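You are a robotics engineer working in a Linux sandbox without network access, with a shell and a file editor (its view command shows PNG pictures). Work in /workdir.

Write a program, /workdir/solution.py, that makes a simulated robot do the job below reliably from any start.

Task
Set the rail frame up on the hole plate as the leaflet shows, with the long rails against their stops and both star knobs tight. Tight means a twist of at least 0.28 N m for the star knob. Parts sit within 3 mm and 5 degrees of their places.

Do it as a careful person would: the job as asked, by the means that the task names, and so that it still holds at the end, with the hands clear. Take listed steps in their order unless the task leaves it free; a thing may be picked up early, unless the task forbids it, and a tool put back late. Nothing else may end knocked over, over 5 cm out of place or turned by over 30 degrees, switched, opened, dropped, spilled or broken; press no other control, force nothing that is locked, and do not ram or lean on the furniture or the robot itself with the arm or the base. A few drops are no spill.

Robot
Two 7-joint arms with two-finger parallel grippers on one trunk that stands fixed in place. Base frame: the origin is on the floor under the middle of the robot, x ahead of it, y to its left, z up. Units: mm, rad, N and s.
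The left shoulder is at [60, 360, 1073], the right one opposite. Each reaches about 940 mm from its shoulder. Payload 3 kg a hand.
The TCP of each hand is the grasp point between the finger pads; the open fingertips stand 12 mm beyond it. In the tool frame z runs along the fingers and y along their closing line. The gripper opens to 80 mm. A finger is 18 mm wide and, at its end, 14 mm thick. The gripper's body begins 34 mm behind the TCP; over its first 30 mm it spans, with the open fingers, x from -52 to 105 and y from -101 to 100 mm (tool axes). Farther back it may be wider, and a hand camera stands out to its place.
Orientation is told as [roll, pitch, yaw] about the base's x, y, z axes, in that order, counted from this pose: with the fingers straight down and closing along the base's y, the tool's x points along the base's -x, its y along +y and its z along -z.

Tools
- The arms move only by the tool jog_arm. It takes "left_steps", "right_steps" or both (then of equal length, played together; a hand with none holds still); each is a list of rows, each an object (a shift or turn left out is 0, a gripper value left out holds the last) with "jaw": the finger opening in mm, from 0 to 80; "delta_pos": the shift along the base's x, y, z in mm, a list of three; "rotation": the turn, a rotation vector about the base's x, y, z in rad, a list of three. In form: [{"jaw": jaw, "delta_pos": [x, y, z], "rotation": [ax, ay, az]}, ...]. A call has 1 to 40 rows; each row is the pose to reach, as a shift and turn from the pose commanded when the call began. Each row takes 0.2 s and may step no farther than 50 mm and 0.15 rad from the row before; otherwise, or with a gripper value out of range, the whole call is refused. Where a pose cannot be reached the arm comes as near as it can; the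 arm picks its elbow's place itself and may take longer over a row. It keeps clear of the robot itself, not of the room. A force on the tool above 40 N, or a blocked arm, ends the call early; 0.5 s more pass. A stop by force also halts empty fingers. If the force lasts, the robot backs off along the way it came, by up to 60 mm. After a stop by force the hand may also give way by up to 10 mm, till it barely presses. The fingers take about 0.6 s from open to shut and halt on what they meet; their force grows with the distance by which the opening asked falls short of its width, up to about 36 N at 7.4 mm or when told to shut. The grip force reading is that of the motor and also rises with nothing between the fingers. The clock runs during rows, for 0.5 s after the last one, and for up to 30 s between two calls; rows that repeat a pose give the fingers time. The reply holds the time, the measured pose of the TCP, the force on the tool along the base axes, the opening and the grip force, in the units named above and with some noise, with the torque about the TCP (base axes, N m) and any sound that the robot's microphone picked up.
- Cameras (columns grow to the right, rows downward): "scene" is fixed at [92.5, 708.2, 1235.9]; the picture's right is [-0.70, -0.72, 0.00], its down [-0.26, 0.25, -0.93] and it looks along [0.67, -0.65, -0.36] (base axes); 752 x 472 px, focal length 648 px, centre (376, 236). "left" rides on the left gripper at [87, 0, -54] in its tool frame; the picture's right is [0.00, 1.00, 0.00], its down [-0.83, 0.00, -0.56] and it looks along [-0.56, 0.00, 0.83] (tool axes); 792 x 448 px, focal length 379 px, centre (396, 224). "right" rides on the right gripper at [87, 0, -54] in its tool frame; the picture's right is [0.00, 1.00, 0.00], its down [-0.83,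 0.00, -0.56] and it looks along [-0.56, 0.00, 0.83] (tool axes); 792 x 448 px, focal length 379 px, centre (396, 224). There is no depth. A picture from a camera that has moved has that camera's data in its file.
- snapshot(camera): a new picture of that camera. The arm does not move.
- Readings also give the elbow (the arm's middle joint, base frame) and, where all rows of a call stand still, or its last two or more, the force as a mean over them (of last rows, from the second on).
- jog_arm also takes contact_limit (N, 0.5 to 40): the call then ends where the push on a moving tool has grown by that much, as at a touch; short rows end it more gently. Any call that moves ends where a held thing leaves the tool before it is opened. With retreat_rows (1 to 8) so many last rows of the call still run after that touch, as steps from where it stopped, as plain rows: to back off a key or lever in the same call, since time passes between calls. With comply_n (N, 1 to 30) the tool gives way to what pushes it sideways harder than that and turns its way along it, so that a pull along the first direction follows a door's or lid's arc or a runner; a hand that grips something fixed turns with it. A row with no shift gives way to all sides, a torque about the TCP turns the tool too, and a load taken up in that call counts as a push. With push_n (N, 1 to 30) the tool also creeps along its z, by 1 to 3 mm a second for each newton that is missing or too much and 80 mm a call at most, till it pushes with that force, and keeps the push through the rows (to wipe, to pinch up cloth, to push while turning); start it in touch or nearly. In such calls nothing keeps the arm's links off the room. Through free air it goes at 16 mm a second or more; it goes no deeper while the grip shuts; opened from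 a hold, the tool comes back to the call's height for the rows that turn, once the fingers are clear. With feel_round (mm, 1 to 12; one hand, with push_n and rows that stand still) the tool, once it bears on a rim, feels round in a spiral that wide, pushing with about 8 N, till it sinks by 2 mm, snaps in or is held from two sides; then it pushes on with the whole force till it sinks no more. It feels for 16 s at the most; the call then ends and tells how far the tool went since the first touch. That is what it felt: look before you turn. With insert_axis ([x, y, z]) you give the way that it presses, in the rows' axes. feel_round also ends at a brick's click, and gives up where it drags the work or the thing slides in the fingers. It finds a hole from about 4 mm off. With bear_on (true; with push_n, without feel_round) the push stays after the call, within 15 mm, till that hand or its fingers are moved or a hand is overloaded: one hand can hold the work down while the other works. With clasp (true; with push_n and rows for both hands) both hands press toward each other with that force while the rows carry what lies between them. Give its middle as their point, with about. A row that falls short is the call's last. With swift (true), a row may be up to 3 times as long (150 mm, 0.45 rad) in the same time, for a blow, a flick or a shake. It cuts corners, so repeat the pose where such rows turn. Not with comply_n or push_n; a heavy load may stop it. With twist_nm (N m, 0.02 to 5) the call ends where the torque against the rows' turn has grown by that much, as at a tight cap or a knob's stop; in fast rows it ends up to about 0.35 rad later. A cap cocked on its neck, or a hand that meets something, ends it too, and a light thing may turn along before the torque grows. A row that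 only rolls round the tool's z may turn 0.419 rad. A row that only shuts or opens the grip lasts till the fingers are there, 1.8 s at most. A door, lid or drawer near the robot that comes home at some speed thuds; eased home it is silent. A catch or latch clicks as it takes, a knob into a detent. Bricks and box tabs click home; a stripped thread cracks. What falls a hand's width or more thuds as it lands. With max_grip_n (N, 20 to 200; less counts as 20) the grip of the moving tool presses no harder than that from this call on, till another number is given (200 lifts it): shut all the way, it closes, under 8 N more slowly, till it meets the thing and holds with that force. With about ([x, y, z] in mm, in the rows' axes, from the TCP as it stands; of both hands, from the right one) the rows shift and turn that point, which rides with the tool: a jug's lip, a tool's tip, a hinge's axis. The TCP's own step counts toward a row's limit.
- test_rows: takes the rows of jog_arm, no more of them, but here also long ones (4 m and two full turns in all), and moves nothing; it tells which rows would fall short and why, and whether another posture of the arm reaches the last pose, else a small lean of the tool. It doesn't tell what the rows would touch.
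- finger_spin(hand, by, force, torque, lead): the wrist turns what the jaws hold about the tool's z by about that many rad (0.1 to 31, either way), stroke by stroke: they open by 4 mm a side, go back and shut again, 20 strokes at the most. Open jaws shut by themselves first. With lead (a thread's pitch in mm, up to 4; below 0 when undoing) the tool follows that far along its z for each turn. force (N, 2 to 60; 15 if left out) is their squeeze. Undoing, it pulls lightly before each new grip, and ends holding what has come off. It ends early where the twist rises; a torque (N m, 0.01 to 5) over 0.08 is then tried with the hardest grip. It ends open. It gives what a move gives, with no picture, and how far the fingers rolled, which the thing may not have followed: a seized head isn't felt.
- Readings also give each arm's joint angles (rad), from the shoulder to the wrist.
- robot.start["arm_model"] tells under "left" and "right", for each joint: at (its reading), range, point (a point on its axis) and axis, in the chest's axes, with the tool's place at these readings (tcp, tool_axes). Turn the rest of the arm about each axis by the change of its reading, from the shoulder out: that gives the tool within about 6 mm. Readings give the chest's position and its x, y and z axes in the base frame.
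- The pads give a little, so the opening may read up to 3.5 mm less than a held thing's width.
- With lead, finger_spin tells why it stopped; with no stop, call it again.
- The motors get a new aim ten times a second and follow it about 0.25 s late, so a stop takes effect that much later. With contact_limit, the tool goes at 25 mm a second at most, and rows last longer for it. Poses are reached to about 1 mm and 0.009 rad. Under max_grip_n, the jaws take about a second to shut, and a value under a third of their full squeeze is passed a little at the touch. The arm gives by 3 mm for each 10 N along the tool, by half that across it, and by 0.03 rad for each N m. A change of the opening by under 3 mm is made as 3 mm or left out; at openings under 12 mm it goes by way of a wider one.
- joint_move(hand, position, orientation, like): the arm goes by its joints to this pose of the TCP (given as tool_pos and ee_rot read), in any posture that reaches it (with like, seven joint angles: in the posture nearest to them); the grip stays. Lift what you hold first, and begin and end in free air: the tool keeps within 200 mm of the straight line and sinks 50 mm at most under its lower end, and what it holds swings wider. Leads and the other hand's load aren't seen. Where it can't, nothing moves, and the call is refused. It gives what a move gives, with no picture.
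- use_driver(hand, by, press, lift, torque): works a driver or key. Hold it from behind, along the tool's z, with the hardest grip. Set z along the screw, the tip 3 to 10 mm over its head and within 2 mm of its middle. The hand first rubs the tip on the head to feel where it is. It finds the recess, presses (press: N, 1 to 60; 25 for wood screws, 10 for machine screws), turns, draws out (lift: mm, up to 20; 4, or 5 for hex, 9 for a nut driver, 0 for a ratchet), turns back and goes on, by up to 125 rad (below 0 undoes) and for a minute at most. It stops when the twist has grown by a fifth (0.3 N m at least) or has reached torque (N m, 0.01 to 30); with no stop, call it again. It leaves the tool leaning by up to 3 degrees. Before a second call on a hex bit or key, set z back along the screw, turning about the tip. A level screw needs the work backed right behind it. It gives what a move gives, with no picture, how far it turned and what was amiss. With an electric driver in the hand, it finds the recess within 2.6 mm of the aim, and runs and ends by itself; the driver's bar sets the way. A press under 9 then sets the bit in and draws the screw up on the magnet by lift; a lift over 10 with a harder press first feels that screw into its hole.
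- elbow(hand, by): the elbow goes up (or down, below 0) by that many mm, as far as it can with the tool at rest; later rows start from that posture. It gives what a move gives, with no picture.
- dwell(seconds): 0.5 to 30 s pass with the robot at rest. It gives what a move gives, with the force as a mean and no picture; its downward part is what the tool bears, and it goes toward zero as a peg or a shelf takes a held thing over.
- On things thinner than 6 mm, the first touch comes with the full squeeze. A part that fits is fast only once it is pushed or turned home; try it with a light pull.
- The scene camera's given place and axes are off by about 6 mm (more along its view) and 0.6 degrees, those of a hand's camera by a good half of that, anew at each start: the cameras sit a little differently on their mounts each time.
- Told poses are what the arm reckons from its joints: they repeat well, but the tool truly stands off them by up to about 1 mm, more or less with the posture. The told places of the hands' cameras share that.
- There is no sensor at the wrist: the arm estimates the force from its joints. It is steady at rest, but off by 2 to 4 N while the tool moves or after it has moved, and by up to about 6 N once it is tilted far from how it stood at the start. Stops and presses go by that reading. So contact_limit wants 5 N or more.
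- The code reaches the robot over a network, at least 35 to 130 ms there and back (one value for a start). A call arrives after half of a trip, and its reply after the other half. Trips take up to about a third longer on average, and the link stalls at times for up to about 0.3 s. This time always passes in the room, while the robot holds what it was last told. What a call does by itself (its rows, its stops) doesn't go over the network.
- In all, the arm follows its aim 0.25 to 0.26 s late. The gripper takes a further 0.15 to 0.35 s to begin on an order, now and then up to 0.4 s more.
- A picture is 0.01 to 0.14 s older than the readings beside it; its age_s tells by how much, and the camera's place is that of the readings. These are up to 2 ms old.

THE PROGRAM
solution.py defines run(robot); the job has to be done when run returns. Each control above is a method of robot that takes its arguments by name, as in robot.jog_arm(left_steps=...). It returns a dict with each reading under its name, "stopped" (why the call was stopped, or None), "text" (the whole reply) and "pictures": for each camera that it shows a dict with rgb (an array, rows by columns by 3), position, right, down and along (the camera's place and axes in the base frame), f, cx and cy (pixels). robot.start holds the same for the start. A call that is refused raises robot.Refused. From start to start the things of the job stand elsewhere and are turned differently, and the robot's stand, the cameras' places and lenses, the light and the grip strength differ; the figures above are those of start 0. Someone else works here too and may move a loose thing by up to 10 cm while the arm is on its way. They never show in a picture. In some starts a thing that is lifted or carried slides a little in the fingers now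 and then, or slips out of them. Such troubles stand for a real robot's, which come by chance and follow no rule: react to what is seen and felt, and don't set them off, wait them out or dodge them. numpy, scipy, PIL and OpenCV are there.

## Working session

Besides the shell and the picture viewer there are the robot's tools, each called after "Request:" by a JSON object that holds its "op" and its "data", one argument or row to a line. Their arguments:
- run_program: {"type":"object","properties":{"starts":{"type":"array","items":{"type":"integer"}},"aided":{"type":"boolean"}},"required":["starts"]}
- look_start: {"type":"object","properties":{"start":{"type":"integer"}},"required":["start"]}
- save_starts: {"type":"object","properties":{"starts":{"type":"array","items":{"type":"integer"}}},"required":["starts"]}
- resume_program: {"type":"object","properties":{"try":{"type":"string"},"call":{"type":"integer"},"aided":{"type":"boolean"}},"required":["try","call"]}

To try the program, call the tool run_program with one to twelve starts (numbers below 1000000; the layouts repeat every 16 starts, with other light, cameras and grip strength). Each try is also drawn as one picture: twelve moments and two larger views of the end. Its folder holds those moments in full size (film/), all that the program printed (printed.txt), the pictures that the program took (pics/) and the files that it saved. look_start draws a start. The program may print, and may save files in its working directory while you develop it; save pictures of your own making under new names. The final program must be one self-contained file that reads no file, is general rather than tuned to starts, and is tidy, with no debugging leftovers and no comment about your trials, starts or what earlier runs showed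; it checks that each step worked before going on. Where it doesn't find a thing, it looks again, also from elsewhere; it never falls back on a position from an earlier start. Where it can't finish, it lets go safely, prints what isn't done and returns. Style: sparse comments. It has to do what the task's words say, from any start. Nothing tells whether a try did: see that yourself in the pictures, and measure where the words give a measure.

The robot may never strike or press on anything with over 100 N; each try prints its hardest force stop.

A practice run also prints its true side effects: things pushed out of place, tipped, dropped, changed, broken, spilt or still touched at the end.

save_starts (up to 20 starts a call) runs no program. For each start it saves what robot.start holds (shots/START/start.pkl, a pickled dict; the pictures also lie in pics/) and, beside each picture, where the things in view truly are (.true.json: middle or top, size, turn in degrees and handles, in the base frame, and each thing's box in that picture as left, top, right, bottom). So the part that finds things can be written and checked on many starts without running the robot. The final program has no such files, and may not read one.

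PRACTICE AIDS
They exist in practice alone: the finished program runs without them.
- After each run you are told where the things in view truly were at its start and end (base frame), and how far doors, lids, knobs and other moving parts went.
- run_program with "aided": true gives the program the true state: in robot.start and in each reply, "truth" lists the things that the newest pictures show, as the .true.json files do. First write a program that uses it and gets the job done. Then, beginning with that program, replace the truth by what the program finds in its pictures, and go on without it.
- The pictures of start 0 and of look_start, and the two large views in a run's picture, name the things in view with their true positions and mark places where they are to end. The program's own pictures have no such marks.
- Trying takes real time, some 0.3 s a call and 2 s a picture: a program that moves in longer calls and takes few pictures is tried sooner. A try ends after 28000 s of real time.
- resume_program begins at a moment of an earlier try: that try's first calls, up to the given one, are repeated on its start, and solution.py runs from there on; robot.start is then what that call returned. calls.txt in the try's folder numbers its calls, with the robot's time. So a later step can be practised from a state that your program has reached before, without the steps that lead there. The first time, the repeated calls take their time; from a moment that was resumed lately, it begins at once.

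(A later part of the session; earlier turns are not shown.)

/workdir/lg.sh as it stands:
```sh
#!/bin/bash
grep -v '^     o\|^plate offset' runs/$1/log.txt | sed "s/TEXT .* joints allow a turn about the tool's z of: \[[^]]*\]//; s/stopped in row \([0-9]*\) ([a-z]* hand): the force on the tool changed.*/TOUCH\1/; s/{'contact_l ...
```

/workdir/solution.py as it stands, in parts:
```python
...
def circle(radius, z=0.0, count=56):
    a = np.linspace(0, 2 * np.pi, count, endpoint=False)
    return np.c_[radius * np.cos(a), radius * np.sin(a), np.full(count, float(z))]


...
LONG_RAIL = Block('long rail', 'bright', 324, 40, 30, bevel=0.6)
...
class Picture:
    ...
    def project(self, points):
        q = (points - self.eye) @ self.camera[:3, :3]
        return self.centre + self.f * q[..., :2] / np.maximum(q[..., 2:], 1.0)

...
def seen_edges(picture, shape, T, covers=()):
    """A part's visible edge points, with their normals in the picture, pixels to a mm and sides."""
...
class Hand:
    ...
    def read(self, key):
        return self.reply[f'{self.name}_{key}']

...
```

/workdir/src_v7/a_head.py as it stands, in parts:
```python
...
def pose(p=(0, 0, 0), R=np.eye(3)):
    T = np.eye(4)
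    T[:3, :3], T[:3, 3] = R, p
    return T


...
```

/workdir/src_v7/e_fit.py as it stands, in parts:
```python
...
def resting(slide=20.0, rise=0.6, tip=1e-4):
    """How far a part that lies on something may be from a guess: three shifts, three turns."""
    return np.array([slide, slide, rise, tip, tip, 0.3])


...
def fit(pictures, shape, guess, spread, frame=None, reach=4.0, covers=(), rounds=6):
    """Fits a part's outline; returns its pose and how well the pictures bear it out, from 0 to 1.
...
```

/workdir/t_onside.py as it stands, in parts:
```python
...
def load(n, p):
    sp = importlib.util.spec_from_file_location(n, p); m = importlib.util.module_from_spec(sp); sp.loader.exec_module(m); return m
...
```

Request:
{"op": "run_program", "data": {
  "starts": [252,253,254,255,256,257,258,259],
  "aided": true
}}

```text
start 252: the program ran to its end; ended at 1039 s after 557 calls; force stops 0; side effects: none; picture: runs/039_start252/film.png
truly, at the start (base frame, mm): stop pin middle [694.0, 285.0, 775.0], turned -77.0 degrees; stop pin middle [705.0, 236.0, 775.0], turned -77.0 degrees; stop pin middle [742.0, 296.0, 775.0], turned -77.0 degrees; stop pin middle [754.0, 247.0, 775.0], turned -77.0 degrees; stop pin middle [791.0, 307.0, 775.0], turned -77.0 degrees; stop pin middle [802.0, 259.0, 775.0], turned -77.0 degrees; earth post middle [851.0, 270.0, 778.0], turned -77.0 degrees; long frame rail middle [627.0, 182.0, 755.0], turned -88.0 degrees; short frame rail middle [675.0, -283.0, 755.0], turned -5.0 degrees; clamp bar middle [812.0, -392.0, 756.0], turned 1.0 degrees; thrust washer middle [677.0, -393.0, 754.0], turned -89.0 degrees; long frame rail middle [577.0, -198.0, 755.0], turned -91.0 degrees; short frame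 rail middle [792.0, -275.0, 755.0], turned 16.0 degrees; clamp bar middle [813.0, -447.0, 756.0], turned 1.0 degrees; thrust washer middle [678.0, -448.0, 754.0], turned -89.0 degrees; star knob middle [687.0, 394.0, 757.0], turned -76.0 degrees
truly, at the end (base frame, mm): stop pin middle [880.0, 105.0, 777.0], turned -89.0 degrees; stop pin middle [680.0, -145.0, 777.0], turned -98.0 degrees; stop pin middle [680.0, 105.0, 777.0], turned -144.0 degrees; stop pin middle [830.0, 155.0, 777.0], turned -85.0 degrees; stop pin middle [730.0, 155.0, 777.0], turned -134.0 degrees; stop pin middle [880.0, -145.0, 777.0], turned -118.0 degrees; earth post middle [780.0, -195.0, 780.0], turned -129.0 degrees; long frame rail middle [712.0, -19.0, 783.0], turned -90.0 degrees; short frame rail middle [780.0, 54.0, 783.0], turned 0.0 degrees; clamp bar middle [781.0, 55.0, 804.0], turned 0.0 degrees; thrust washer middle [780.0, 54.0, 814.0], turned -68.0 degrees; long frame rail middle [848.0, -19.0, 783.0], turned 90.0 degrees; short frame rail middle [780.0, -96.0, 783.0], turned 0.0 degrees; clamp bar middle [780.0, -96.0, 804.0], turned 0.0 degrees; thrust washer middle [780.0, -95.0, 814.0], turned 7.0 degrees; star knob middle [780.0, -95.0, 844.0], turned 141.0 degrees
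Setback: DROP earth post.
Setback: DROP short rail.
Setback: DROP long rail.
Setback: the long rail could not be gripped at its end.
Setback: DROP clamp bar.
Setback: the washer slipped out of the fingers.
Setback: DROP washer.
Setback: DROP star knob.
all done

start 253: the program ran to its end; ended at 1316 s after 628 calls; force stops 3, the hardest at 51 N; side effects: none; picture: runs/039_start253/film.png
truly, at the start (base frame, mm): stop pin middle [687.0, 295.0, 775.0], turned -89.0 degrees; stop pin middle [688.0, 245.0, 775.0], turned -89.0 degrees; stop pin middle [737.0, 296.0, 775.0], turned -89.0 degrees; stop pin middle [738.0, 246.0, 775.0], turned -89.0 degrees; stop pin middle [787.0, 297.0, 775.0], turned -89.0 degrees; stop pin middle [788.0, 247.0, 775.0], turned -89.0 degrees; earth post middle [838.0, 248.0, 778.0], turned -89.0 degrees; long frame rail middle [595.0, 167.0, 755.0], turned -85.0 degrees; short frame rail middle [701.0, -263.0, 755.0], turned -3.0 degrees; clamp bar middle [836.0, -425.0, 756.0], turned -26.0 degrees; thrust washer middle [714.0, -366.0, 754.0], turned -116.0 degrees; long frame rail middle [599.0, -202.0, 755.0], turned -91.0 degrees; short frame rail middle [850.0, -281.0, 755.0], turned 15.0 degrees; clamp bar middle [812.0, -474.0, 756.0], turned -26.0 degrees; thrust washer middle [690.0, -416.0, 754.0], turned -116.0 degrees; star knob middle [647.0, 423.0, 757.0], turned -72.0 degrees
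truly, at the end (base frame, mm): stop pin middle [880.0, 105.0, 777.0], turned -89.0 degrees; stop pin middle [680.0, -145.0, 777.0], turned -124.0 degrees; stop pin middle [680.0, 105.0, 777.0], turned -85.0 degrees; stop pin middle [830.0, 155.0, 777.0], turned -98.0 degrees; stop pin middle [730.0, 155.0, 777.0], turned -79.0 degrees; stop pin middle [880.0, -145.0, 777.0], turned -123.0 degrees; earth post middle [780.0, -195.0, 780.0], turned -144.0 degrees; long frame rail middle [712.0, -19.0, 783.0], turned -90.0 degrees; short frame rail middle [780.0, 55.0, 783.0], turned 1.0 degrees; clamp bar middle [780.0, -95.0, 804.0], turned 0.0 degrees; thrust washer middle [780.0, -95.0, 814.0], turned -94.0 degrees; long frame rail middle [848.0, -19.0, 783.0], turned -90.0 degrees; short frame rail middle [780.0, -94.0, 783.0], turned 4.0 degrees; clamp bar middle [780.0, 54.0, 804.0], turned 0.0 degrees; thrust washer middle [780.0, 55.0, 814.0], turned -77.0 degrees; star knob middle [780.0, 55.0, 844.0], turned 64.0 degrees
Setback: DROP stop pin.
Setback: the stop pin slipped out of the fingers.
Setback: DROP short rail.
Setback: DROP long rail.
Setback: the long rail met something on its way.
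Setback: the long rail met something on its way.
Setback: the long rail met something on its way.
Setback: the long rail slipped out of the fingers.
Setback: DROP clamp bar.
Setback: DROP washer.
Setback: DROP star knob.
all done

start 254: the program ran to its end; ended at 1130 s after 463 calls; force stops 0; side effects: none; picture: runs/039_start254/film.png
truly, at the start (base frame, mm): stop pin middle [688.0, 309.0, 775.0], turned -85.0 degrees; stop pin middle [693.0, 259.0, 775.0], turned -85.0 degrees; stop pin middle [738.0, 314.0, 775.0], turned -85.0 degrees; stop pin middle [743.0, 264.0, 775.0], turned -85.0 degrees; stop pin middle [788.0, 319.0, 775.0], turned -85.0 degrees; stop pin middle [793.0, 269.0, 775.0], turned -85.0 degrees; earth post middle [842.0, 274.0, 778.0], turned -85.0 degrees; long frame rail middle [582.0, 190.0, 755.0], turned -86.0 degrees; short frame rail middle [696.0, -296.0, 755.0], turned 1.0 degrees; clamp bar middle [843.0, -404.0, 756.0], turned -19.0 degrees; thrust washer middle [715.0, -361.0, 754.0], turned -109.0 degrees; long frame rail middle [591.0, -242.0, 755.0], turned -97.0 degrees; short frame rail middle [860.0, -262.0, 755.0], turned -26.0 degrees; clamp bar middle [826.0, -457.0, 756.0], turned -19.0 degrees; thrust washer middle [698.0, -413.0, 754.0], turned -109.0 degrees; star knob middle [707.0, 430.0, 757.0], turned -97.0 degrees
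truly, at the end (base frame, mm): stop pin middle [880.0, 105.0, 777.0], turned -142.0 degrees; stop pin middle [680.0, -145.0, 777.0], turned -115.0 degrees; stop pin middle [680.0, 105.0, 777.0], turned -142.0 degrees; stop pin middle [830.0, 155.0, 777.0], turned -94.0 degrees; stop pin middle [730.0, 154.0, 777.0], turned -133.0 degrees; stop pin middle [880.0, -145.0, 777.0], turned -121.0 degrees; earth post middle [780.0, -196.0, 780.0], turned -133.0 degrees; long frame rail middle [582.0, 190.0, 755.0], turned -86.0 degrees; short frame rail middle [780.0, 54.0, 783.0], turned 0.0 degrees; clamp bar middle [843.0, -405.0, 756.0], turned -19.0 degrees; thrust washer middle [716.0, -360.0, 756.0], turned -107.0 degrees; long frame rail middle [701.0, -320.0, 762.0], turned 166.0 degrees; short frame rail middle [780.0, -95.0, 783.0], turned 0.0 degrees; clamp bar middle [826.0, -457.0, 756.0], turned -19.0 degrees; thrust washer middle [698.0, -413.0, 754.0], turned -109.0 degrees; star knob middle [707.0, 430.0, 757.0], turned -97.0 degrees
Setback: DROP stop pin.
Setback: DROP short rail.
Setback: DROP long rail.
far long rail FAILED test cut short

start 255: the program ran to its end; ended at 1028 s after 550 calls; force stops 0; side effects: none; picture: runs/039_start255/film.png
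truly, at the start (base frame, mm): stop pin middle [746.0, 323.0, 775.0], turned -104.0 degrees; stop pin middle [734.0, 274.0, 775.0], turned -104.0 degrees; stop pin middle [795.0, 310.0, 775.0], turned -104.0 degrees; stop pin middle [782.0, 262.0, 775.0], turned -104.0 degrees; stop pin middle [843.0, 298.0, 775.0], turned -104.0 degrees; stop pin middle [831.0, 249.0, 775.0], turned -104.0 degrees; earth post middle [879.0, 237.0, 778.0], turned -104.0 degrees; long frame rail middle [571.0, 136.0, 755.0], turned -91.0 degrees; short frame rail middle [708.0, -288.0, 755.0], turned 6.0 degrees; clamp bar middle [834.0, -393.0, 756.0], turned 20.0 degrees; thrust washer middle [707.0, -439.0, 754.0], turned -70.0 degrees; long frame rail middle [596.0, -216.0, 755.0], turned -83.0 degrees; short frame rail middle [828.0, -285.0, 755.0], turned 20.0 degrees; clamp bar middle [853.0, -444.0, 756.0], turned 20.0 degrees; thrust washer middle [726.0, -491.0, 754.0], turned -70.0 degrees; star knob middle [744.0, 421.0, 757.0], turned -101.0 degrees
truly, at the end (base frame, mm): stop pin middle [680.0, -145.0, 777.0], turned -134.0 degrees; stop pin middle [880.0, 105.0, 777.0], turned -144.0 degrees; stop pin middle [830.0, 155.0, 777.0], turned -113.0 degrees; stop pin middle [680.0, 105.0, 777.0], turned -145.0 degrees; stop pin middle [880.0, -145.0, 777.0], turned -146.0 degrees; stop pin middle [730.0, 155.0, 777.0], turned 23.0 degrees; earth post middle [780.0, -195.0, 780.0], turned -152.0 degrees; long frame rail middle [712.0, -20.0, 783.0], turned 90.0 degrees; short frame rail middle [779.0, 55.0, 783.0], turned 0.0 degrees; clamp bar middle [780.0, 55.0, 804.0], turned 0.0 degrees; thrust washer middle [780.0, 55.0, 814.0], turned -44.0 degrees; long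 frame rail middle [848.0, -19.0, 783.0], turned 90.0 degrees; short frame rail middle [780.0, -95.0, 783.0], turned 0.0 degrees; clamp bar middle [780.0, -95.0, 804.0], turned 0.0 degrees; thrust washer middle [780.0, -95.0, 814.0], turned -40.0 degrees; star knob middle [780.0, 55.0, 844.0], turned -141.0 degrees
Setback: the stop pin slipped out of the fingers.
Setback: the stop pin slipped out of the fingers.
Setback: DROP earth post.
Setback: DROP short rail.
Setback: DROP long rail.
Setback: DROP clamp bar.
Setback: DROP washer.
Setback: DROP star knob.
all done

start 256: the program ran to its end; ended at 1024 s after 512 calls; force stops 0; side effects: none; picture: runs/039_start256/film.png
truly, at the start (base frame, mm): stop pin middle [709.0, 314.0, 775.0], turned -92.0 degrees; stop pin middle [708.0, 264.0, 775.0], turned -92.0 degrees; stop pin middle [759.0, 312.0, 775.0], turned -92.0 degrees; stop pin middle [758.0, 262.0, 775.0], turned -92.0 degrees; stop pin middle [809.0, 310.0, 775.0], turned -92.0 degrees; stop pin middle [808.0, 260.0, 775.0], turned -92.0 degrees; earth post middle [858.0, 259.0, 778.0], turned -92.0 degrees; long frame rail middle [575.0, 163.0, 755.0], turned -91.0 degrees; short frame rail middle [697.0, -326.0, 755.0], turned 2.0 degrees; clamp bar middle [806.0, -411.0, 756.0], turned -7.0 degrees; thrust washer middle [672.0, -394.0, 754.0], turned -97.0 degrees; long frame rail middle [594.0, -245.0, 755.0], turned -86.0 degrees; short frame rail middle [830.0, -296.0, 755.0], turned 20.0 degrees; clamp bar middle [799.0, -466.0, 756.0], turned -7.0 degrees; thrust washer middle [665.0, -449.0, 754.0], turned -97.0 degrees; star knob middle [743.0, 386.0, 757.0], turned -96.0 degrees
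truly, at the end (base frame, mm): stop pin middle [679.0, -146.0, 777.0], turned -123.0 degrees; stop pin middle [880.0, 104.0, 777.0], turned -113.0 degrees; stop pin middle [830.0, 155.0, 777.0], turned -101.0 degrees; stop pin middle [680.0, 105.0, 777.0], turned -110.0 degrees; stop pin middle [880.0, -145.0, 777.0], turned -122.0 degrees; stop pin middle [730.0, 155.0, 777.0], turned -102.0 degrees; earth post middle [780.0, -195.0, 780.0], turned 127.0 degrees; long frame rail middle [712.0, -19.0, 783.0], turned -90.0 degrees; short frame rail middle [780.0, 54.0, 783.0], turned 0.0 degrees; clamp bar middle [780.0, -95.0, 804.0], turned 0.0 degrees; thrust washer middle [780.0, -96.0, 814.0], turned -77.0 degrees; long frame rail middle [848.0, -19.0, 783.0], turned 90.0 degrees; short frame rail middle [780.0, -95.0, 783.0], turned 0.0 degrees; clamp bar middle [780.0, 55.0, 804.0], turned 0.0 degrees; thrust washer middle [780.0, 54.0, 814.0], turned -67.0 degrees; star knob middle [780.0, -95.0, 844.0], turned -142.0 degrees
Setback: DROP earth post.
Setback: DROP short rail.
Setback: DROP long rail.
Setback: DROP clamp bar.
Setback: DROP washer.
Setback: DROP star knob.
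all done

start 257: the program ran to its end; ended at 1145 s after 583 calls; force stops 0; side effects: none; picture: runs/039_start257/film.png
truly, at the start (base frame, mm): stop pin middle [726.0, 282.0, 775.0], turned -84.0 degrees; stop pin middle [732.0, 233.0, 775.0], turned -84.0 degrees; stop pin middle [776.0, 288.0, 775.0], turned -84.0 degrees; stop pin middle [781.0, 238.0, 775.0], turned -84.0 degrees; stop pin middle [826.0, 293.0, 775.0], turned -84.0 degrees; stop pin middle [831.0, 243.0, 775.0], turned -84.0 degrees; earth post middle [881.0, 249.0, 778.0], turned -84.0 degrees; long frame rail middle [622.0, 153.0, 755.0], turned -89.0 degrees; short frame rail middle [676.0, -299.0, 755.0], turned -2.0 degrees; clamp bar middle [810.0, -372.0, 756.0], turned 3.0 degrees; thrust washer middle [675.0, -379.0, 754.0], turned -87.0 degrees; long frame rail middle [584.0, -207.0, 755.0], turned -93.0 degrees; short frame rail middle [853.0, -250.0, 755.0], turned -13.0 degrees; clamp bar middle [813.0, -427.0, 756.0], turned 3.0 degrees; thrust washer middle [678.0, -434.0, 754.0], turned -87.0 degrees; star knob middle [611.0, 371.0, 757.0], turned -54.0 degrees
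truly, at the end (base frame, mm): stop pin middle [880.0, 105.0, 777.0], turned -94.0 degrees; stop pin middle [679.0, -145.0, 777.0], turned -101.0 degrees; stop pin middle [680.0, 105.0, 777.0], turned -146.0 degrees; stop pin middle [830.0, 155.0, 777.0], turned -93.0 degrees; stop pin middle [730.0, 155.0, 777.0], turned -82.0 degrees; stop pin middle [880.0, -145.0, 777.0], turned -124.0 degrees; earth post middle [780.0, -195.0, 780.0], turned -132.0 degrees; long frame rail middle [712.0, -19.0, 783.0], turned -90.0 degrees; short frame rail middle [779.0, 54.0, 783.0], turned 0.0 degrees; clamp bar middle [781.0, 55.0, 804.0], turned 0.0 degrees; thrust washer middle [780.0, 54.0, 814.0], turned 133.0 degrees; long frame rail middle [848.0, -20.0, 783.0], turned -90.0 degrees; short frame rail middle [779.0, -95.0, 783.0], turned 0.0 degrees; clamp bar middle [780.0, -95.0, 804.0], turned 0.0 degrees; thrust washer middle [780.0, -95.0, 814.0], turned -65.0 degrees; star knob middle [780.0, 55.0, 844.0], turned 64.0 degrees
Setback: DROP stop pin.
Setback: DROP short rail.
Setback: DROP long rail.
Setback: the long rail could not be gripped at its end.
Setback: DROP clamp bar.
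Setback: DROP washer.
Setback: DROP star knob.
all done

start 258: the program ran to its end; ended at 1294 s after 469 calls; force stops 0; side effects: fx long0 on the floor; picture: runs/039_start258/film.png
truly, at the start (base frame, mm): stop pin middle [709.0, 299.0, 775.0], turned -80.0 degrees; stop pin middle [718.0, 250.0, 775.0], turned -80.0 degrees; stop pin middle [759.0, 307.0, 775.0], turned -80.0 degrees; stop pin middle [767.0, 258.0, 775.0], turned -80.0 degrees; stop pin middle [808.0, 315.0, 775.0], turned -80.0 degrees; stop pin middle [816.0, 266.0, 775.0], turned -80.0 degrees; earth post middle [866.0, 274.0, 778.0], turned -80.0 degrees; long frame rail middle [592.0, 180.0, 755.0], turned -94.0 degrees; short frame rail middle [700.0, -263.0, 755.0], turned 8.0 degrees; clamp bar middle [863.0, -393.0, 756.0], turned 2.0 degrees; thrust washer middle [728.0, -397.0, 754.0], turned -88.0 degrees; long frame rail middle [610.0, -197.0, 755.0], turned -89.0 degrees; short frame rail middle [820.0, -331.0, 755.0], turned 1.0 degrees; clamp bar middle [865.0, -448.0, 756.0], turned 2.0 degrees; thrust washer middle [730.0, -452.0, 754.0], turned -88.0 degrees; star knob middle [743.0, 391.0, 757.0], turned -88.0 degrees
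truly, at the end (base frame, mm): stop pin middle [880.0, 105.0, 777.0], turned -97.0 degrees; stop pin middle [680.0, -145.0, 777.0], turned -110.0 degrees; stop pin middle [680.0, 105.0, 777.0], turned -92.0 degrees; stop pin middle [830.0, 155.0, 777.0], turned -90.0 degrees; stop pin middle [730.0, 155.0, 777.0], turned -82.0 degrees; stop pin middle [880.0, -145.0, 777.0], turned -123.0 degrees; earth post middle [780.0, -195.0, 780.0], turned 143.0 degrees; short frame rail middle [779.0, 55.0, 783.0], turned 0.0 degrees; clamp bar middle [863.0, -393.0, 756.0], turned 2.0 degrees; thrust washer middle [728.0, -397.0, 754.0], turned -88.0 degrees; long frame rail middle [848.0, -22.0, 783.0], turned 90.0 degrees; short frame rail middle [779.0, -94.0, 783.0], turned 0.0 degrees; clamp bar middle [865.0, -448.0, 756.0], turned 2.0 degrees; thrust washer middle [730.0, -452.0, 754.0], turned -88.0 degrees; star knob middle [743.0, 391.0, 757.0], turned -88.0 degrees; star knob middle [856.0, 406.0, 757.0], turned -55.0 degrees
Setback: DROP earth post.
Setback: DROP short rail.
Setback: DROP long rail.
near long rail FAILED test cut short

start 259: the program ran to its end; ended at 1235 s after 596 calls; force stops 0; side effects: none; picture: runs/039_start259/film.png
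truly, at the start (base frame, mm): stop pin middle [717.0, 270.0, 775.0], turned -74.0 degrees; stop pin middle [731.0, 222.0, 775.0], turned -74.0 degrees; stop pin middle [765.0, 284.0, 775.0], turned -74.0 degrees; stop pin middle [779.0, 236.0, 775.0], turned -74.0 degrees; stop pin middle [813.0, 298.0, 775.0], turned -74.0 degrees; stop pin middle [827.0, 249.0, 775.0], turned -74.0 degrees; earth post middle [875.0, 263.0, 778.0], turned -74.0 degrees; long frame rail middle [586.0, 196.0, 755.0], turned -93.0 degrees; short frame rail middle [687.0, -298.0, 755.0], turned -19.0 degrees; clamp bar middle [846.0, -401.0, 756.0], turned 4.0 degrees; thrust washer middle [712.0, -411.0, 754.0], turned -86.0 degrees; long frame rail middle [592.0, -220.0, 755.0], turned -91.0 degrees; short frame rail middle [827.0, -315.0, 755.0], turned -9.0 degrees; clamp bar middle [850.0, -456.0, 756.0], turned 4.0 degrees; thrust washer middle [715.0, -465.0, 754.0], turned -86.0 degrees; star knob middle [705.0, 394.0, 757.0], turned -100.0 degrees
truly, at the end (base frame, mm): stop pin middle [880.0, 105.0, 777.0], turned -66.0 degrees; stop pin middle [680.0, -145.0, 777.0], turned 120.0 degrees; stop pin middle [680.0, 105.0, 777.0], turned -62.0 degrees; stop pin middle [830.0, 155.0, 777.0], turned -82.0 degrees; stop pin middle [730.0, 155.0, 777.0], turned -56.0 degrees; earth post middle [780.0, -195.0, 780.0], turned -125.0 degrees; long frame rail middle [712.0, -19.0, 783.0], turned -90.0 degrees; short frame rail middle [779.0, 55.0, 783.0], turned 0.0 degrees; clamp bar middle [780.0, 56.0, 804.0], turned 0.0 degrees; thrust washer middle [780.0, 55.0, 814.0], turned 112.0 degrees; long frame rail middle [848.0, -19.0, 783.0], turned 90.0 degrees; short frame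 rail middle [780.0, -94.0, 783.0], turned 0.0 degrees; clamp bar middle [780.0, -94.0, 804.0], turned 0.0 degrees; thrust washer middle [780.0, -95.0, 814.0], turned -66.0 degrees; star knob middle [780.0, 55.0, 844.0], turned -116.0 degrees; star knob middle [925.0, 413.0, 757.0], turned -89.0 degrees
Setback: DROP stop pin.
Setback: the stop pin slipped out of the fingers.
Setback: DROP short rail.
Setback: DROP long rail.
Setback: DROP clamp bar.
Setback: DROP washer.
Setback: the washer slipped out of the fingers.
Setback: DROP star knob.
all done
```

```bash
cd /workdir; ./lg.sh 039_start258 170 | awk '/STEP near long rail/{f=1} f' | head -32; echo ------; ./lg.sh 039_start254 170 | awk '/STEP far long rail/{f=1} f' | grep -v "^ [0-9].*jog\|^refind [wcs]" | head -50
```

```text
STEP near long rail 590
 596.0 r jog 19 [-310.81 -489.57 260.57] F [0.7, 0.4, -0.3] jaw 50.8 0.2 
 604.2 l jog 38 [-186.86 200.74 41.44] F [-1.6, -0.6, -0.7] jaw 50.7 0.1 
refind long rail [-188.07 200.18 -27.82] [-0.46 0.03 0.14] 0.9 True
 605.9 l jog 4 c14 [-188.53 199.35 20.16] F [-2.4, 0.6, 0.1] jaw 50.7 0.1 
 607.7 l jog 6 c9.0 [-187.92 200.15 0.76] F [-2.0, 1.2, 0.5] jaw 50.7 0.0 
 609.5 l jog 2 [-188.22 200.15 0.76] F [-2.3, 0.8, 1.1] jaw 39.8 34.8 
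 611.1 l jog 5 [-188.12 200.85 27.36] F [-0.5, -0.2, -4.8] jaw 39.8 34.9 
 613.2 l jog 8 [-143.29 119.51 91.36] F [-3.2, -1.0, -2.5] jaw 39.8 35.1 
DROP long rail [-143.29 119.51 91.36]
 614.4 l jog 2 [-143.09 119.51 91.86] F [-2.7, 1.6, 0.3] jaw 47.8 0.1 
 TRUTH long frame rail [-399. 140. -748.] -93.0 tilt 90
 TRUTH short frame rail [-1. 75. 15.] 0.0 tilt 180
 TRUTH long frame rail [68. -2. 15.] 90.0 tilt 0
 TRUTH short frame rail [ -1. -74. 15.] 0.0 tilt 0
SETBACK DROP long rail
 618.0 l jog 2 [-143.29 119.51 135.16] F [-2.1, 1.9, 0.4] jaw 47.8 0.0 
 621.9 l jog 17 [-172.69 119.43 189.86] F [-0.8, -1.6, 0.6] jaw 79.7 0.1 
 644.5 l jog 6 [-140.79 -44.1 134.06] F [-0.3, 0.2, -0.4] jaw 79.7 0.0 
 646.2 l jog 5 [-139.13 76.13 135.77] F [0.8, 1.2, -1.4] jaw 79.7 0.0 
examine long rail [-125.03 15.86 52.33] -> [-107.52 19.23 33.41] axis [ 0. -0. 1.] [(0.23), (0.23)] [True, False, False] False True
 649.5 l jog 5 [-140.41 -43.87 135.07] F [-1.8, 0.1, -1.5] jaw 79.7 0.0 
 651.2 l jog 5 [-139.45 76.26 134.54] F [0.7, 0.1, -0.4] jaw 79.7 0.0 
examine long rail [-125.03 16.19 52.01] -> [-107.28 15.53 45.6 ] axis [0. 0. 1.] [(0.22), (0.22)] [True, False, False] False False
 655.0 l jog 5 [-135.89 -39.74 135.07] F [-0.9, 0.1, 0.6] jaw 79.7 0.0 
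 656.8 l jog 5 [-134.69 81.12 135.76] F [-1.3, 0.1, -2.0] jaw 79.7 0.1 
examine long rail [-105.22 20.36 30.12] -> [-120.5 11.47 42.43] axis [ 0.98 -0. -0.19] [(0.21), (0.28)] [True, False, False] True True
 661.1 l jog 5 [-200.24 149.57 189.2 ] F [-0.9, -0.7, -1.5] jaw 79.7 0.2 
 691.3 l jog 40 [-292. 435.42 248.87] F [-0.7, 2.0, -0.3] jaw 79.7 0.0 
 693.6 l jog 9 [-309.76 490.14 259.97] F [-2.1, 1.0, -1.3] jaw 79.7 0.1 
 702.2 r jog 40 [-242.66 -148.24 154.27] F [0.4, -0.1, 0.7] jaw 79.9 0.1 
 704.6 r jog 9 [-229.38 -83.61 134.67] F [0.2, -0.6, -0.2] jaw 79.9 0.0 
------
STEP far long rail 732
refind long rail [-188.77 -222.05 -27.79] [-0.69 0.08 0.03] 0.72 True
DROP long rail [ -31.19 -179.07 96.67]
 TRUTH long frame rail [-198. 210. -13.] -86.0 tilt 0
 TRUTH short frame rail [ 0. 74. 15.] 0.0 tilt 0
 TRUTH long frame rail [ -79. -300. -6.] 166.0 tilt 30
 TRUTH short frame rail [ 0. -75. 15.] 0.0 tilt 0
SETBACK DROP long rail
examine long rail [ -32.38 -292.25 5.78] -> [ -33.19 -292.56 5.04] axis [-0. 0.05 1. ] [(0.46), (0.4)] [True, True, True] False False
examine long rail [ -32.49 -292.44 5.56] -> [ -54.23 -284.64 8.2 ] axis [0. 0. 1.] [(0.44), (0.4)] [True, True, True] False False
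examine long rail [ -37.32 -277.16 25.14] -> [ -39.19 -272.54 30.92] axis [-0.04 -0.16 0.99] [(0.54), (0.43)] [True, True, True] False False
examine long rail [ -65.82 -280.8 8.01] -> [ -68.57 -290.52 -2.36] axis [0.05 0.19 0.98] [(0.49), (0.45)] [True, True, True] False False
examine long rail [ -1.83 -301. 3.52] -> [ 18.57 -311.18 -2.15] axis [0.04 0.19 0.98] [(0.45), (0.4)] [True, True, True] False False
examine long rail [ -56.87 -284.62 5.65] -> [ -66.48 -292.84 -4.18] axis [0.05 0.22 0.97] [(0.48), (0.41)] [True, True, True] False False
examine long rail [ -40.65 -317.61 32.28] -> [ -61.25 -313.38 32.51] axis [0.23 0.97 0. ] [(0.41), (0.39)] [True, True, True] False False
examine long rail [ -61.22 -314.49 34.88] -> [ -45.93 -318.06 34.64] axis [ 0.23 0.97 -0.05] [(0.42), (0.24)] [True, True, True] False False
examine long rail [ -49.28 -304.73 20.97] -> [ -50.19 -308.46 22.04] axis [0.02 0.1 0.99] [(0.47), (0.44)] [True, True, True] False False
examine long rail [ -70.46 -285.95 2.87] -> [ -74.43 -290.57 -10.69] axis [ 0. -0. 1.] [(0.52), (0.51)] [True, True, True] False False
examine long rail [-187.57 -257.16 2.13] -> [-183.51 -279.37 -2.95] axis [0.22 0.91 0.35] [(0.35), (0.36)] [True, True, True] False True
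examine long rail [-187.85 -257.12 2.1 ] -> [-189.24 -253.32 6.66] axis [-0. 0. 1.] [(0.36), (0.31)] [True, True, True] False False
examine long rail [ -76.45 -305.26 25.94] -> [ -75.44 -292.73 12.71] axis [0.05 0.22 0.97] [(0.44), (0.47)] [False, True, True] False False
examine long rail [ -76.07 -305.39 24.84] -> [ -75.84 -290.76 -0.18] axis [0.04 0.06 1. ] [(0.4), (0.5)] [True, True, True] False False
examine long rail [ 51.26 -325.76 19.89] -> [ 52.78 -326.22 15.55] axis [0. 0. 1.] [(0.3), (0.29)] [True, True, False] False False
examine long rail [-132.32 59.52 50.81] -> [-129.52 63.09 47.53] axis [ 0.84 -0. 0.54] [(0.23), (0.23)] [True, True, False] False False
examine long rail [-132.44 72.58 50.98] -> [-127.99 74.29 63.93] axis [ 0.72 0.01 -0.69] [(0.21), (0.2)] [False, False, True] False True
examine long rail [-147.37 -2.69 -28.95] -> [-147.55 -14.25 -29.77] axis [ 0. -0. 1.] [(0.34), (0.32)] [True, True, True] False True
examine long rail [-190.35 -284.99 18.26] -> [-192.69 -281.53 6.8 ] axis [0.23 0.96 0.13] [(0.4), (0.38)] [True, True, True] False True
examine long rail [-189.82 -285.15 18.62] -> [-182.11 -264.75 -13.2 ] axis [-0.01 -0.05 1. ] [(0.35), (0.39)] [True, True, True] False True
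examine long rail [-170.04 -289.86 17.89] -> [ -75.75 -290.19 -13.27] axis [-0.01 -0.05 1. ] [(0.37), (0.5)] [True, True, True] False True
examine long rail [ 80.68 217.12 29.66] -> [ 84.87 229.01 45.52] axis [ 0.09 -0.98 0.18] [(0.27), (0.28)] [True, True, True] False True
FAILED test cut short
```

```bash
cd /workdir && ./lg.sh 039_start253 150 | awk '/DROP long rail/{f=1} /STEP long rails against/{f=0} f' | grep -v "^refind [wcs]" | head -100
```

```text
DROP long rail [ -72.72 -169.2 97.38]
 606.9 r jog 2 [ -72.82 -169.2 97.38] F [0.5, -1.7, 0.3] jaw 47.9 0.0 
 TRUTH long frame rail [-185. 187. -13.] -85.0 tilt 0
 TRUTH short frame rail [ 1. 75. 15.] 0.0 tilt 0
 TRUTH long frame rail [ -82. -178. 20.] -155.0 tilt 90
 TRUTH short frame rail [ -1. -75. 15.] 7.0 tilt 0
SETBACK DROP long rail
 610.9 r jog 2 [ -73.02 -169.1 135.68] F [1.0, 1.3, -0.8] jaw 47.9 0.0 
 617.3 r jog 29 [-102.62 -169.46 188.98] F [1.9, 1.7, -1.2] jaw 79.8 0.2 
 639.2 r jog 3 [-111.99 -236.78 135.05] F [0.9, 1.9, 0.1] jaw 79.8 0.0 
 641.1 r jog 5 [-110.22 -116.29 135.61] F [1.0, 1.7, -1.2] jaw 79.8 0.1 
examine long rail [ -87.53 -163.24 20.06] -> [ -88.7 -164.01 20.31] axis [ 0.42 -0.91 0. ] [(0.85)] [True, True, True] False True
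 645.0 r jog 10 [-147.65 -208.51 70.01] F [0.7, 1.6, -1.9] jaw 40.9 0.0 
refind long rail [-129.74 -182.46 19.8 ] [-41.04 -18.45 -0.51] 0.67 True
 646.7 r jog 3 [-147.77 -208.41 134.57] F [2.1, 0.0, -0.1] jaw 40.9 0.0 
 648.4 r jog 5 [-188.26 -226.42 69.77] F [1.0, 0.3, -0.4] jaw 40.9 0.0 
refind long rail [-129.95 -182. 19.72] [-0.21 0.46 -0.08] 0.66 True
 650.4 r jog 4 c14 [-188.18 -225.96 47.46] F [1.1, 0.4, -0.7] jaw 40.9 0.0 
 652.0 r jog 5 c9.0 [-188.78 -225.36 27.76] F [0.9, 1.8, -0.8] jaw 40.9 0.0 
 653.6 r jog 2 [-188.78 -225.56 27.66] F [1.0, 1.6, -0.7] jaw 30.0 24.4 
 655.3 r jog 5 [-189.08 -225.56 54.56] F [0.8, 0.7, -3.2] jaw 30.0 23.8 
grip long rail [-0.01 0.19 1.16] [ -0.77 -99.68 3.77] 0.37 0.92
meeting [-16.53 0.85 145.37] [ 0.14 0.69 -0.71] [-96. 21.42 102.02] [ 0.14 -0.69 -0.71] ((620.2920236832223), (0.12497673276664256)) ((556.61415805200
 659.3 r jog 40 [-153.63 -154.76 122.59] F [-3.0, 4.6, -2.7] jaw 42.3 24.2 stopped in row 14 (right hand): the force on the tool passed its limit at 4
 | stops so far: 1, the hardest at 43 N | stopped in row 14 (right hand): the force on the tool passed its limit at 43 N (the readings are from after 
SETBACK the long rail met something on its way
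 662.6 r jog 40 [-155.97 -140.45 114.29] F [-0.3, 13.1, -0.7] jaw 64.1 24.1 stopped in row 11 (right hand): the force on the tool passed its limit at 
 | stops so far: 2, the hardest at 51 N | stopped in row 11 (right hand): the force on the tool passed its limit at 51 N (the readings are from after 
SETBACK the long rail met something on its way
 664.8 r jog 39 [-145.46 -139.1 139.99] F [5.7, 5.0, 5.2] jaw 63.8 24.8 stopped in row 8 (right hand): the force on the tool passed its limit at 42 N 
 | stops so far: 3, the hardest at 51 N | stopped in row 8 (right hand): the force on the tool passed its limit at 42 N (the readings are from after t
SETBACK the long rail met something on its way
 666.8 r jog 37 [-152.75 -158.47 97.09] F [1.8, 1.0, -0.7] jaw 0.0 14.6 stopped in row 7 (right hand): the held thing left the tool; the commanded pos
 | stops so far: 3, the hardest at 51 N | stopped in row 7 (right hand): the held thing left the tool; the commanded pose is now the measured one
 668.2 r jog 2 [-152.55 -158.57 96.99] F [1.8, 0.8, 0.1] jaw 40.6 0.1 
SETBACK the long rail slipped out of the fingers
 669.3 r jog 2 [-152.65 -158.77 135.69] F [2.0, -0.1, -0.2] jaw 40.6 0.0 
 673.7 r jog 19 [-182.65 -158.33 189.39] F [2.6, 0.9, -0.1] jaw 79.5 0.2 
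 677.7 r jog 7 [-172.73 -340.21 134.8 ] F [2.0, 2.6, -0.6] jaw 79.5 0.0 
 679.5 r jog 5 [-172.07 -219.12 135.26] F [0.4, 1.5, -1.2] jaw 79.5 0.0 
examine long rail [-142.09 -280.07 -27.83] -> [-142.98 -297.62 -4.02] axis [ 0.33 0.93 -0.17] [(0.51), (0.89)] [True, True, True] False True
 685.7 r jog 11 [-206.2 -258.11 42.37] F [2.5, 2.8, 0.2] jaw 40.6 0.1 
refind long rail [-142.78 -297.23 -4.03] [ 0.19 0.4 -0.02] 0.76 True
 687.6 r jog 4 c14 [-205.67 -257.34 20.43] F [1.2, 0.6, 1.3] jaw 40.6 0.1 
 689.2 r jog 5 c9.0 [-206.47 -257.74 0.83] F [0.7, 0.8, 0.8] jaw 40.6 0.1 
 690.6 r jog 2 [-206.47 -257.84 0.83] F [0.6, 0.5, 1.0] jaw 30.0 24.4 
 692.3 r jog 5 [-206.87 -257.74 27.33] F [-0.7, 2.0, -3.2] jaw 30.0 24.0 
grip long rail [ 0. -0.25 -0.13] [ 0.62 -6.32 2.39] 0.89 0.92
meeting [-136.77 -26.28 147.23] [ 0.14 0.18 -0.97] [-92.99 18.38 129.19] [ 0.35 -0.94 -0.05] ((532.2824457366494), (3.2312978836062496)) ((534.6957775
 697.9 r jog 20 [-136.65 -26.86 147.34] F [0.2, -0.1, -2.2] jaw 30.0 24.5 
 704.1 l jog 28 [-139.37 139.54 135.4 ] F [-0.2, -0.4, 0.3] jaw 50.7 0.1 
 706.2 l jog 7 [-102.49 45.79 130.4 ] F [1.7, 1.2, 1.0] jaw 50.7 0.0 
 708.4 l jog 7 c9.0 [-93.32 18.1 129.58] F [1.4, 0.0, 0.8] jaw 50.7 0.0 
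 710.4 l jog 2 [-93.22 18.2 129.28] F [1.8, 0.2, 1.9] jaw 40.3 24.1 
 711.8 r jog 2 [-136.25 -26.56 147.94] F [-0.5, 0.7, -0.9] jaw 40.9 0.1 
 713.5 r jog 5 [-140.28 -32.14 177.14] F [1.1, 0.2, -1.5] jaw 40.9 0.0 
 715.1 r jog 5 [-155.36 -50.27 273.84] F [0.7, 0.7, -0.1] jaw 40.9 0.0 
 723.8 r jog 40 [-279.71 -404.9 263.34] F [0.7, -0.6, -1.3] jaw 40.9 0.2 
 726.6 r jog 11 [-309.91 -490.26 260.34] F [0.9, 0.3, -0.5] jaw 40.9 0.0 
 734.5 l jog 36 [-205.08 -180.15 25.58] F [3.1, 0.6, -3.5] jaw 39.8 23.1 
grip long rail [-0. 0.13 -0.52] [ 0.11 -16.81 2.49] 0.8 0.86
 737.5 l jog 9 c7 [-205.12 -180.1 1.83] F [1.5, -0.4, 1.7] jaw 39.8 23.5 
 738.9 l jog 2 [-205.02 -179.91 0.93] F [1.5, 0.0, 1.0] jaw 51.0 0.0 
 740.6 l jog 5 [-205.02 -180.01 43.13] F [1.4, 1.8, 1.6] jaw 51.0 0.0 
refind long rail [-204.16 -190. -27.88] [ 0.84 -0. 0.12] 0.89 True
 749.2 l jog 38 [-310.58 490.64 259.73] F [2.8, -1.1, 1.6] jaw 51.0 0.0 
 757.4 r jog 38 [-203.61 -189.95 41.94] F [3.2, 1.4, 1.2] jaw 51.0 0.1 
refind long rail [-204.56 -190. -27.8 ] [-0.39 0. 0.08] 0.78 True
 759.3 r jog 4 c14 [-205.16 -190.17 19.71] F [0.4, -0.1, -0.5] jaw 51.0 0.1 
 761.1 r jog 5 c9.0 [-204.26 -189.67 0.71] F [0.8, 0.8, 0.0] jaw 51.0 0.1 
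 762.5 r jog 2 [-204.46 -189.57 0.61] F [1.6, 0.5, -0.3] jaw 39.8 24.0 
 764.2 r jog 5 [-204.16 -190.28 27.61] F [2.0, -0.2, -3.5] jaw 39.8 24.1 
 771.4 r jog 32 [ 64.71 -153.32 78.01] F [-0.3, 1.0, -3.2] jaw 39.8 24.1 
grip long rail [-0. 0.13 0.32] [ 0.15 -19.37 -1.95] 0.87 0.93
 773.1 r jog 2 c14 [ 64.46 -153.6 70.71] F [-0.4, 0.0, -3.7] jaw 39.8 24.0 
 774.2 r jog 2 c14 [ 63.85 -154.5 69.11] F [0.7, -0.1, -3.5] jaw 39.8 23.6 
 775.2 r jog 2 c14 [ 64.66 -153.51 70.71] F [1.7, 0.0, -3.8] jaw 39.8 24.2 
 777.2 r jog 7 c9.0 [ 64.35 -154.5 60.21] F [0.2, -0.8, -3.6] jaw 39.8 24.4 
 780.1 r jog 11 c9.0 [ 64.56 -153.5 29.31] F [-0.9, -0.2, -0.1] jaw 39.8 24.8 
 781.5 r jog 2 [ 64.56 -154. 27.81] F [0.3, 0.2, -0.7] jaw 51.0 0.1 
 783.2 r jog 5 [ 64.66 -153.51 70.01] F [0.0, -0.9, -0.4] jaw 51.0 0.1 
sits long rail [ 0.27 -0.05 0.74] 1 0.89
 784.6 r jog 3 [ 64.51 -153.61 134.42] F [0.4, -0.7, 0.2] jaw 51.0 0.0 
 787.1 r jog 9 [ 55.41 -303.97 70.82] F [1.1, -0.6, -0.6] jaw 51.0 0.1 
refind long rail [ 64.33 -154.77 0.2 ] [-0.73 -1.14 0.2 ] 0.86 True
 789.0 r jog 4 c14 [ 54.15 -305.86 47.35] F [0.4, 0.1, -0.5] jaw 51.0 0.1 
 790.7 r jog 5 c9.0 [ 54.25 -304.86 28.75] F [1.7, 0.3, 1.0] jaw 51.0 0.0 
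 792.1 r jog 2 [ 54.35 -304.86 28.85] F [1.8, 0.0, 1.4] jaw 39.8 24.3 
 795.5 r jog 14 c9.0 [ 65.14 -242.41 29.45] F [1.1, -1.3, 0.9] jaw 39.8 23.8 
 798.1 r jog 9 c9.0 [ 68.2 -207.72 29.25] F [0.1, 0.2, -0.2] jaw 39.8 24.5 
 801.2 r jog 12 c9.0 [ 67.54 -156.62 29.35] F [-0.9, -2.7, -0.1] jaw 39.8 24.2 
 804.2 r jog 12 c8 [ 67.97 -149.12 29.85] F [-1.1, -6.7, -1.4] jaw 39.8 23.9 
 806.9 r jog 2 [ 68.27 -149.62 29.75] F [-0.2, -3.1, -1.4] jaw 51.0 0.0 
 808.5 r jog 5 [ 67.48 -147.12 72.05] F [-0.4, 0.1, 1.0] jaw 51.0 0.0 
end at [67.64 1.19 0.64]
STATE 10 809.6
STEP near long rail 808
 814.1 r jog 19 [-309.91 -489.67 259.75] F [0.6, -0.2, -1.6] jaw 51.0 0.1 
 822.2 l jog 37 [-184.68 186.87 42.23] F [3.2, 1.1, 0.8] jaw 51.0 0.1 
refind long rail [-184.42 187.39 -27.92] [0.67 0.06 0.26] 0.89 True
```

```bash
cd /workdir && grep -A1 "refind long rail \[-129.74" runs/039_start253/log.txt; grep -A3 "examine long rail \[ -70.46\|examine long rail \[ -32.38" runs/039_start254/log.txt | cut -c1-100; cat > t_b.py <<'E'
import pickle, re, numpy as np, cv2, os
os.makedirs('/tmp/w', exist_ok=True); os.chdir('/tmp/w')
import sys; sys.path.insert(0, '/workdir')
from solution import *
def pic(d):
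    p = Picture(d['raw'], d['jaw']); p.camera, p.tool = d['camera'], d['tool']; p.eye = p.camera[:3, 3]; return p
def after(run, pat, n):
    L = open(f'/workdir/runs/{run}/log.txt').read().split('\n')
    i = next(i for i, l in enumerate(L) if pat in l)
    return [pickle.load(open(f'/workdir/runs/{run}/{x.strip()}.pkl', 'rb')) for x in L[i + 1:i + 1 + n]]
def draw(p, shape, T):
    im = (255 * (p.raw['rgb'] / 255) ** 0.7).astype(np.uint8).copy()
    for u in p.project(seen_edges(p, shape, T)[0]): cv2.circle(im, tuple(np.rint(u).astype(int).tolist()), 1, (255, 0, 255), -1)
    return im
E
python - <<'E'
import sys; sys.path.insert(0,'/workdir')
from t_b import *
import glob, json
from PIL import Image
ds = after('039_start254', 'examine long rail [ -70.46', 3)
ims=[draw(pic(d), LONG_RAIL, d['T']) for d in ds]
L=open('/workdir/runs/039_start253/calls.txt').read().split('\n')
c=[l for l in L if 'snapshot' in l and 644.9<float(l.split()[1])<645.4]; print(c)
fs=sorted(glob.glob('/workdir/runs/039_start253/pics/*_right.json'), key=lambda p:int(p.split('/')[-1].split('_')[0]))
for f in fs:
    j=json.load(open(f))
    if abs(j['position'][2]-768-150)<40 and abs(j['position'][0]-780+100)<80 and abs(j['position'][1]+20+190)<60: print(f, np.round(j['position']))
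Image.fromarray(np.vstack(ims)).save('/tmp/m.png')
E
```

```text
refind long rail [-129.74 -182.46   19.8 ] [-41.04 -18.45  -0.51] 0.67 True
  646.7 r jog 3  [-147.77 -208.41  134.57] F [2.1, 0.0, -0.1] jaw 40.9 0.0  
examine long rail [ -32.38 -292.25    5.78] -> [ -33.19 -292.56    5.04] axis [-0.    0.05  1.  ] [n
     o056_examine_long
     o057_examine_long
     o058_examine_long
--
examine long rail [ -70.46 -285.95    2.87] -> [ -74.43 -290.57  -10.69] axis [ 0. -0.  1.] [np.floa
     o088_examine_long
     o089_examine_long
     o090_examine_long
['325 645.2 s snapshot']
/workdir/runs/039_start253/pics/008_right.json [ 646. -194.  940.]
/workdir/runs/039_start253/pics/271_right.json [ 652. -261.  888.]
/workdir/runs/039_start253/pics/367_right.json [ 700. -197.  905.]
/workdir/runs/039_start253/pics/370_right.json [ 659. -214.  905.]
/workdir/runs/039_start253/pics/375_right.json [ 658. -214.  890.]
```

View /tmp/m.png

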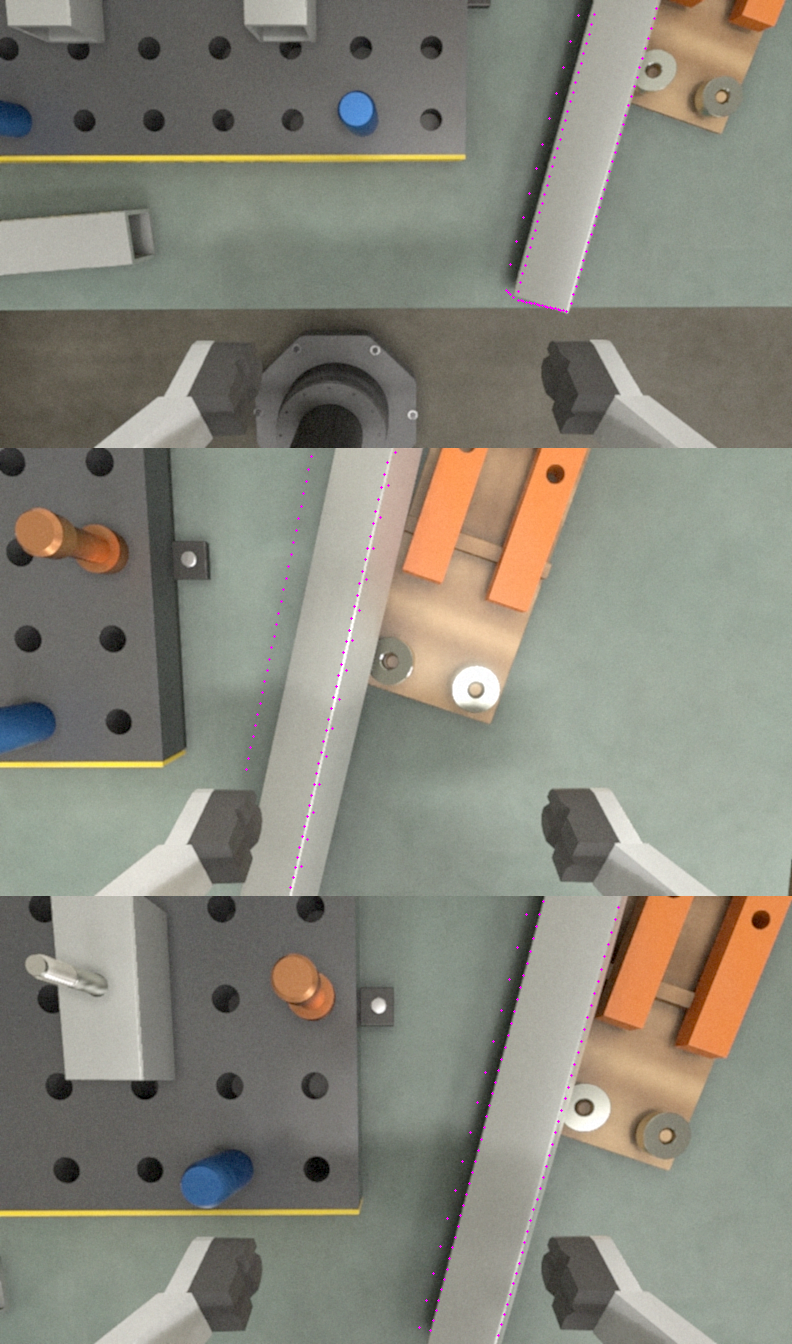

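```bash
cd /workdir && python - <<'E'
import sys; sys.path.insert(0,'/workdir')
from t_b import *
import json
from PIL import Image
st=pickle.load(open('/workdir/runs/039_start253/state_09.pkl','rb')); plate,mount,bias=st['hands']['right']
j=json.load(open('/workdir/runs/039_start253/pics/367_right.json')); j['rgb']=np.array(Image.open('/workdir/runs/039_start253/pics/367_right.png').convert('RGB'))
p=Picture(j,40.9,mount,plate)
T=after('039_start253','examine long rail [ -87.53',1)[0]['T']
ims=[]
for along in (0,45,-45):
    F,s=fit([p],LONG_RAIL,T@pose([along,0,0]),resting()); sides=seen_edges(p,LONG_RAIL,F)[3]
    print(along,F[:3,3].round(1),round(s,2),np.bincount(sides.astype(int)))
    ims.append(draw(p,LONG_RAIL,F))
Image.fromarray(np.vstack(ims)).save('/tmp/m.png')
E
```

```text
0 [ -89.  -163.4   20. ] 0.58 [ 0 22  0 22]
45 [ -45.  -142.4   20.3] 0.29 [ 0 20 14 19]
-45 [-129.7 -182.5   20. ] 0.62 [ 0 22  0 22]
```

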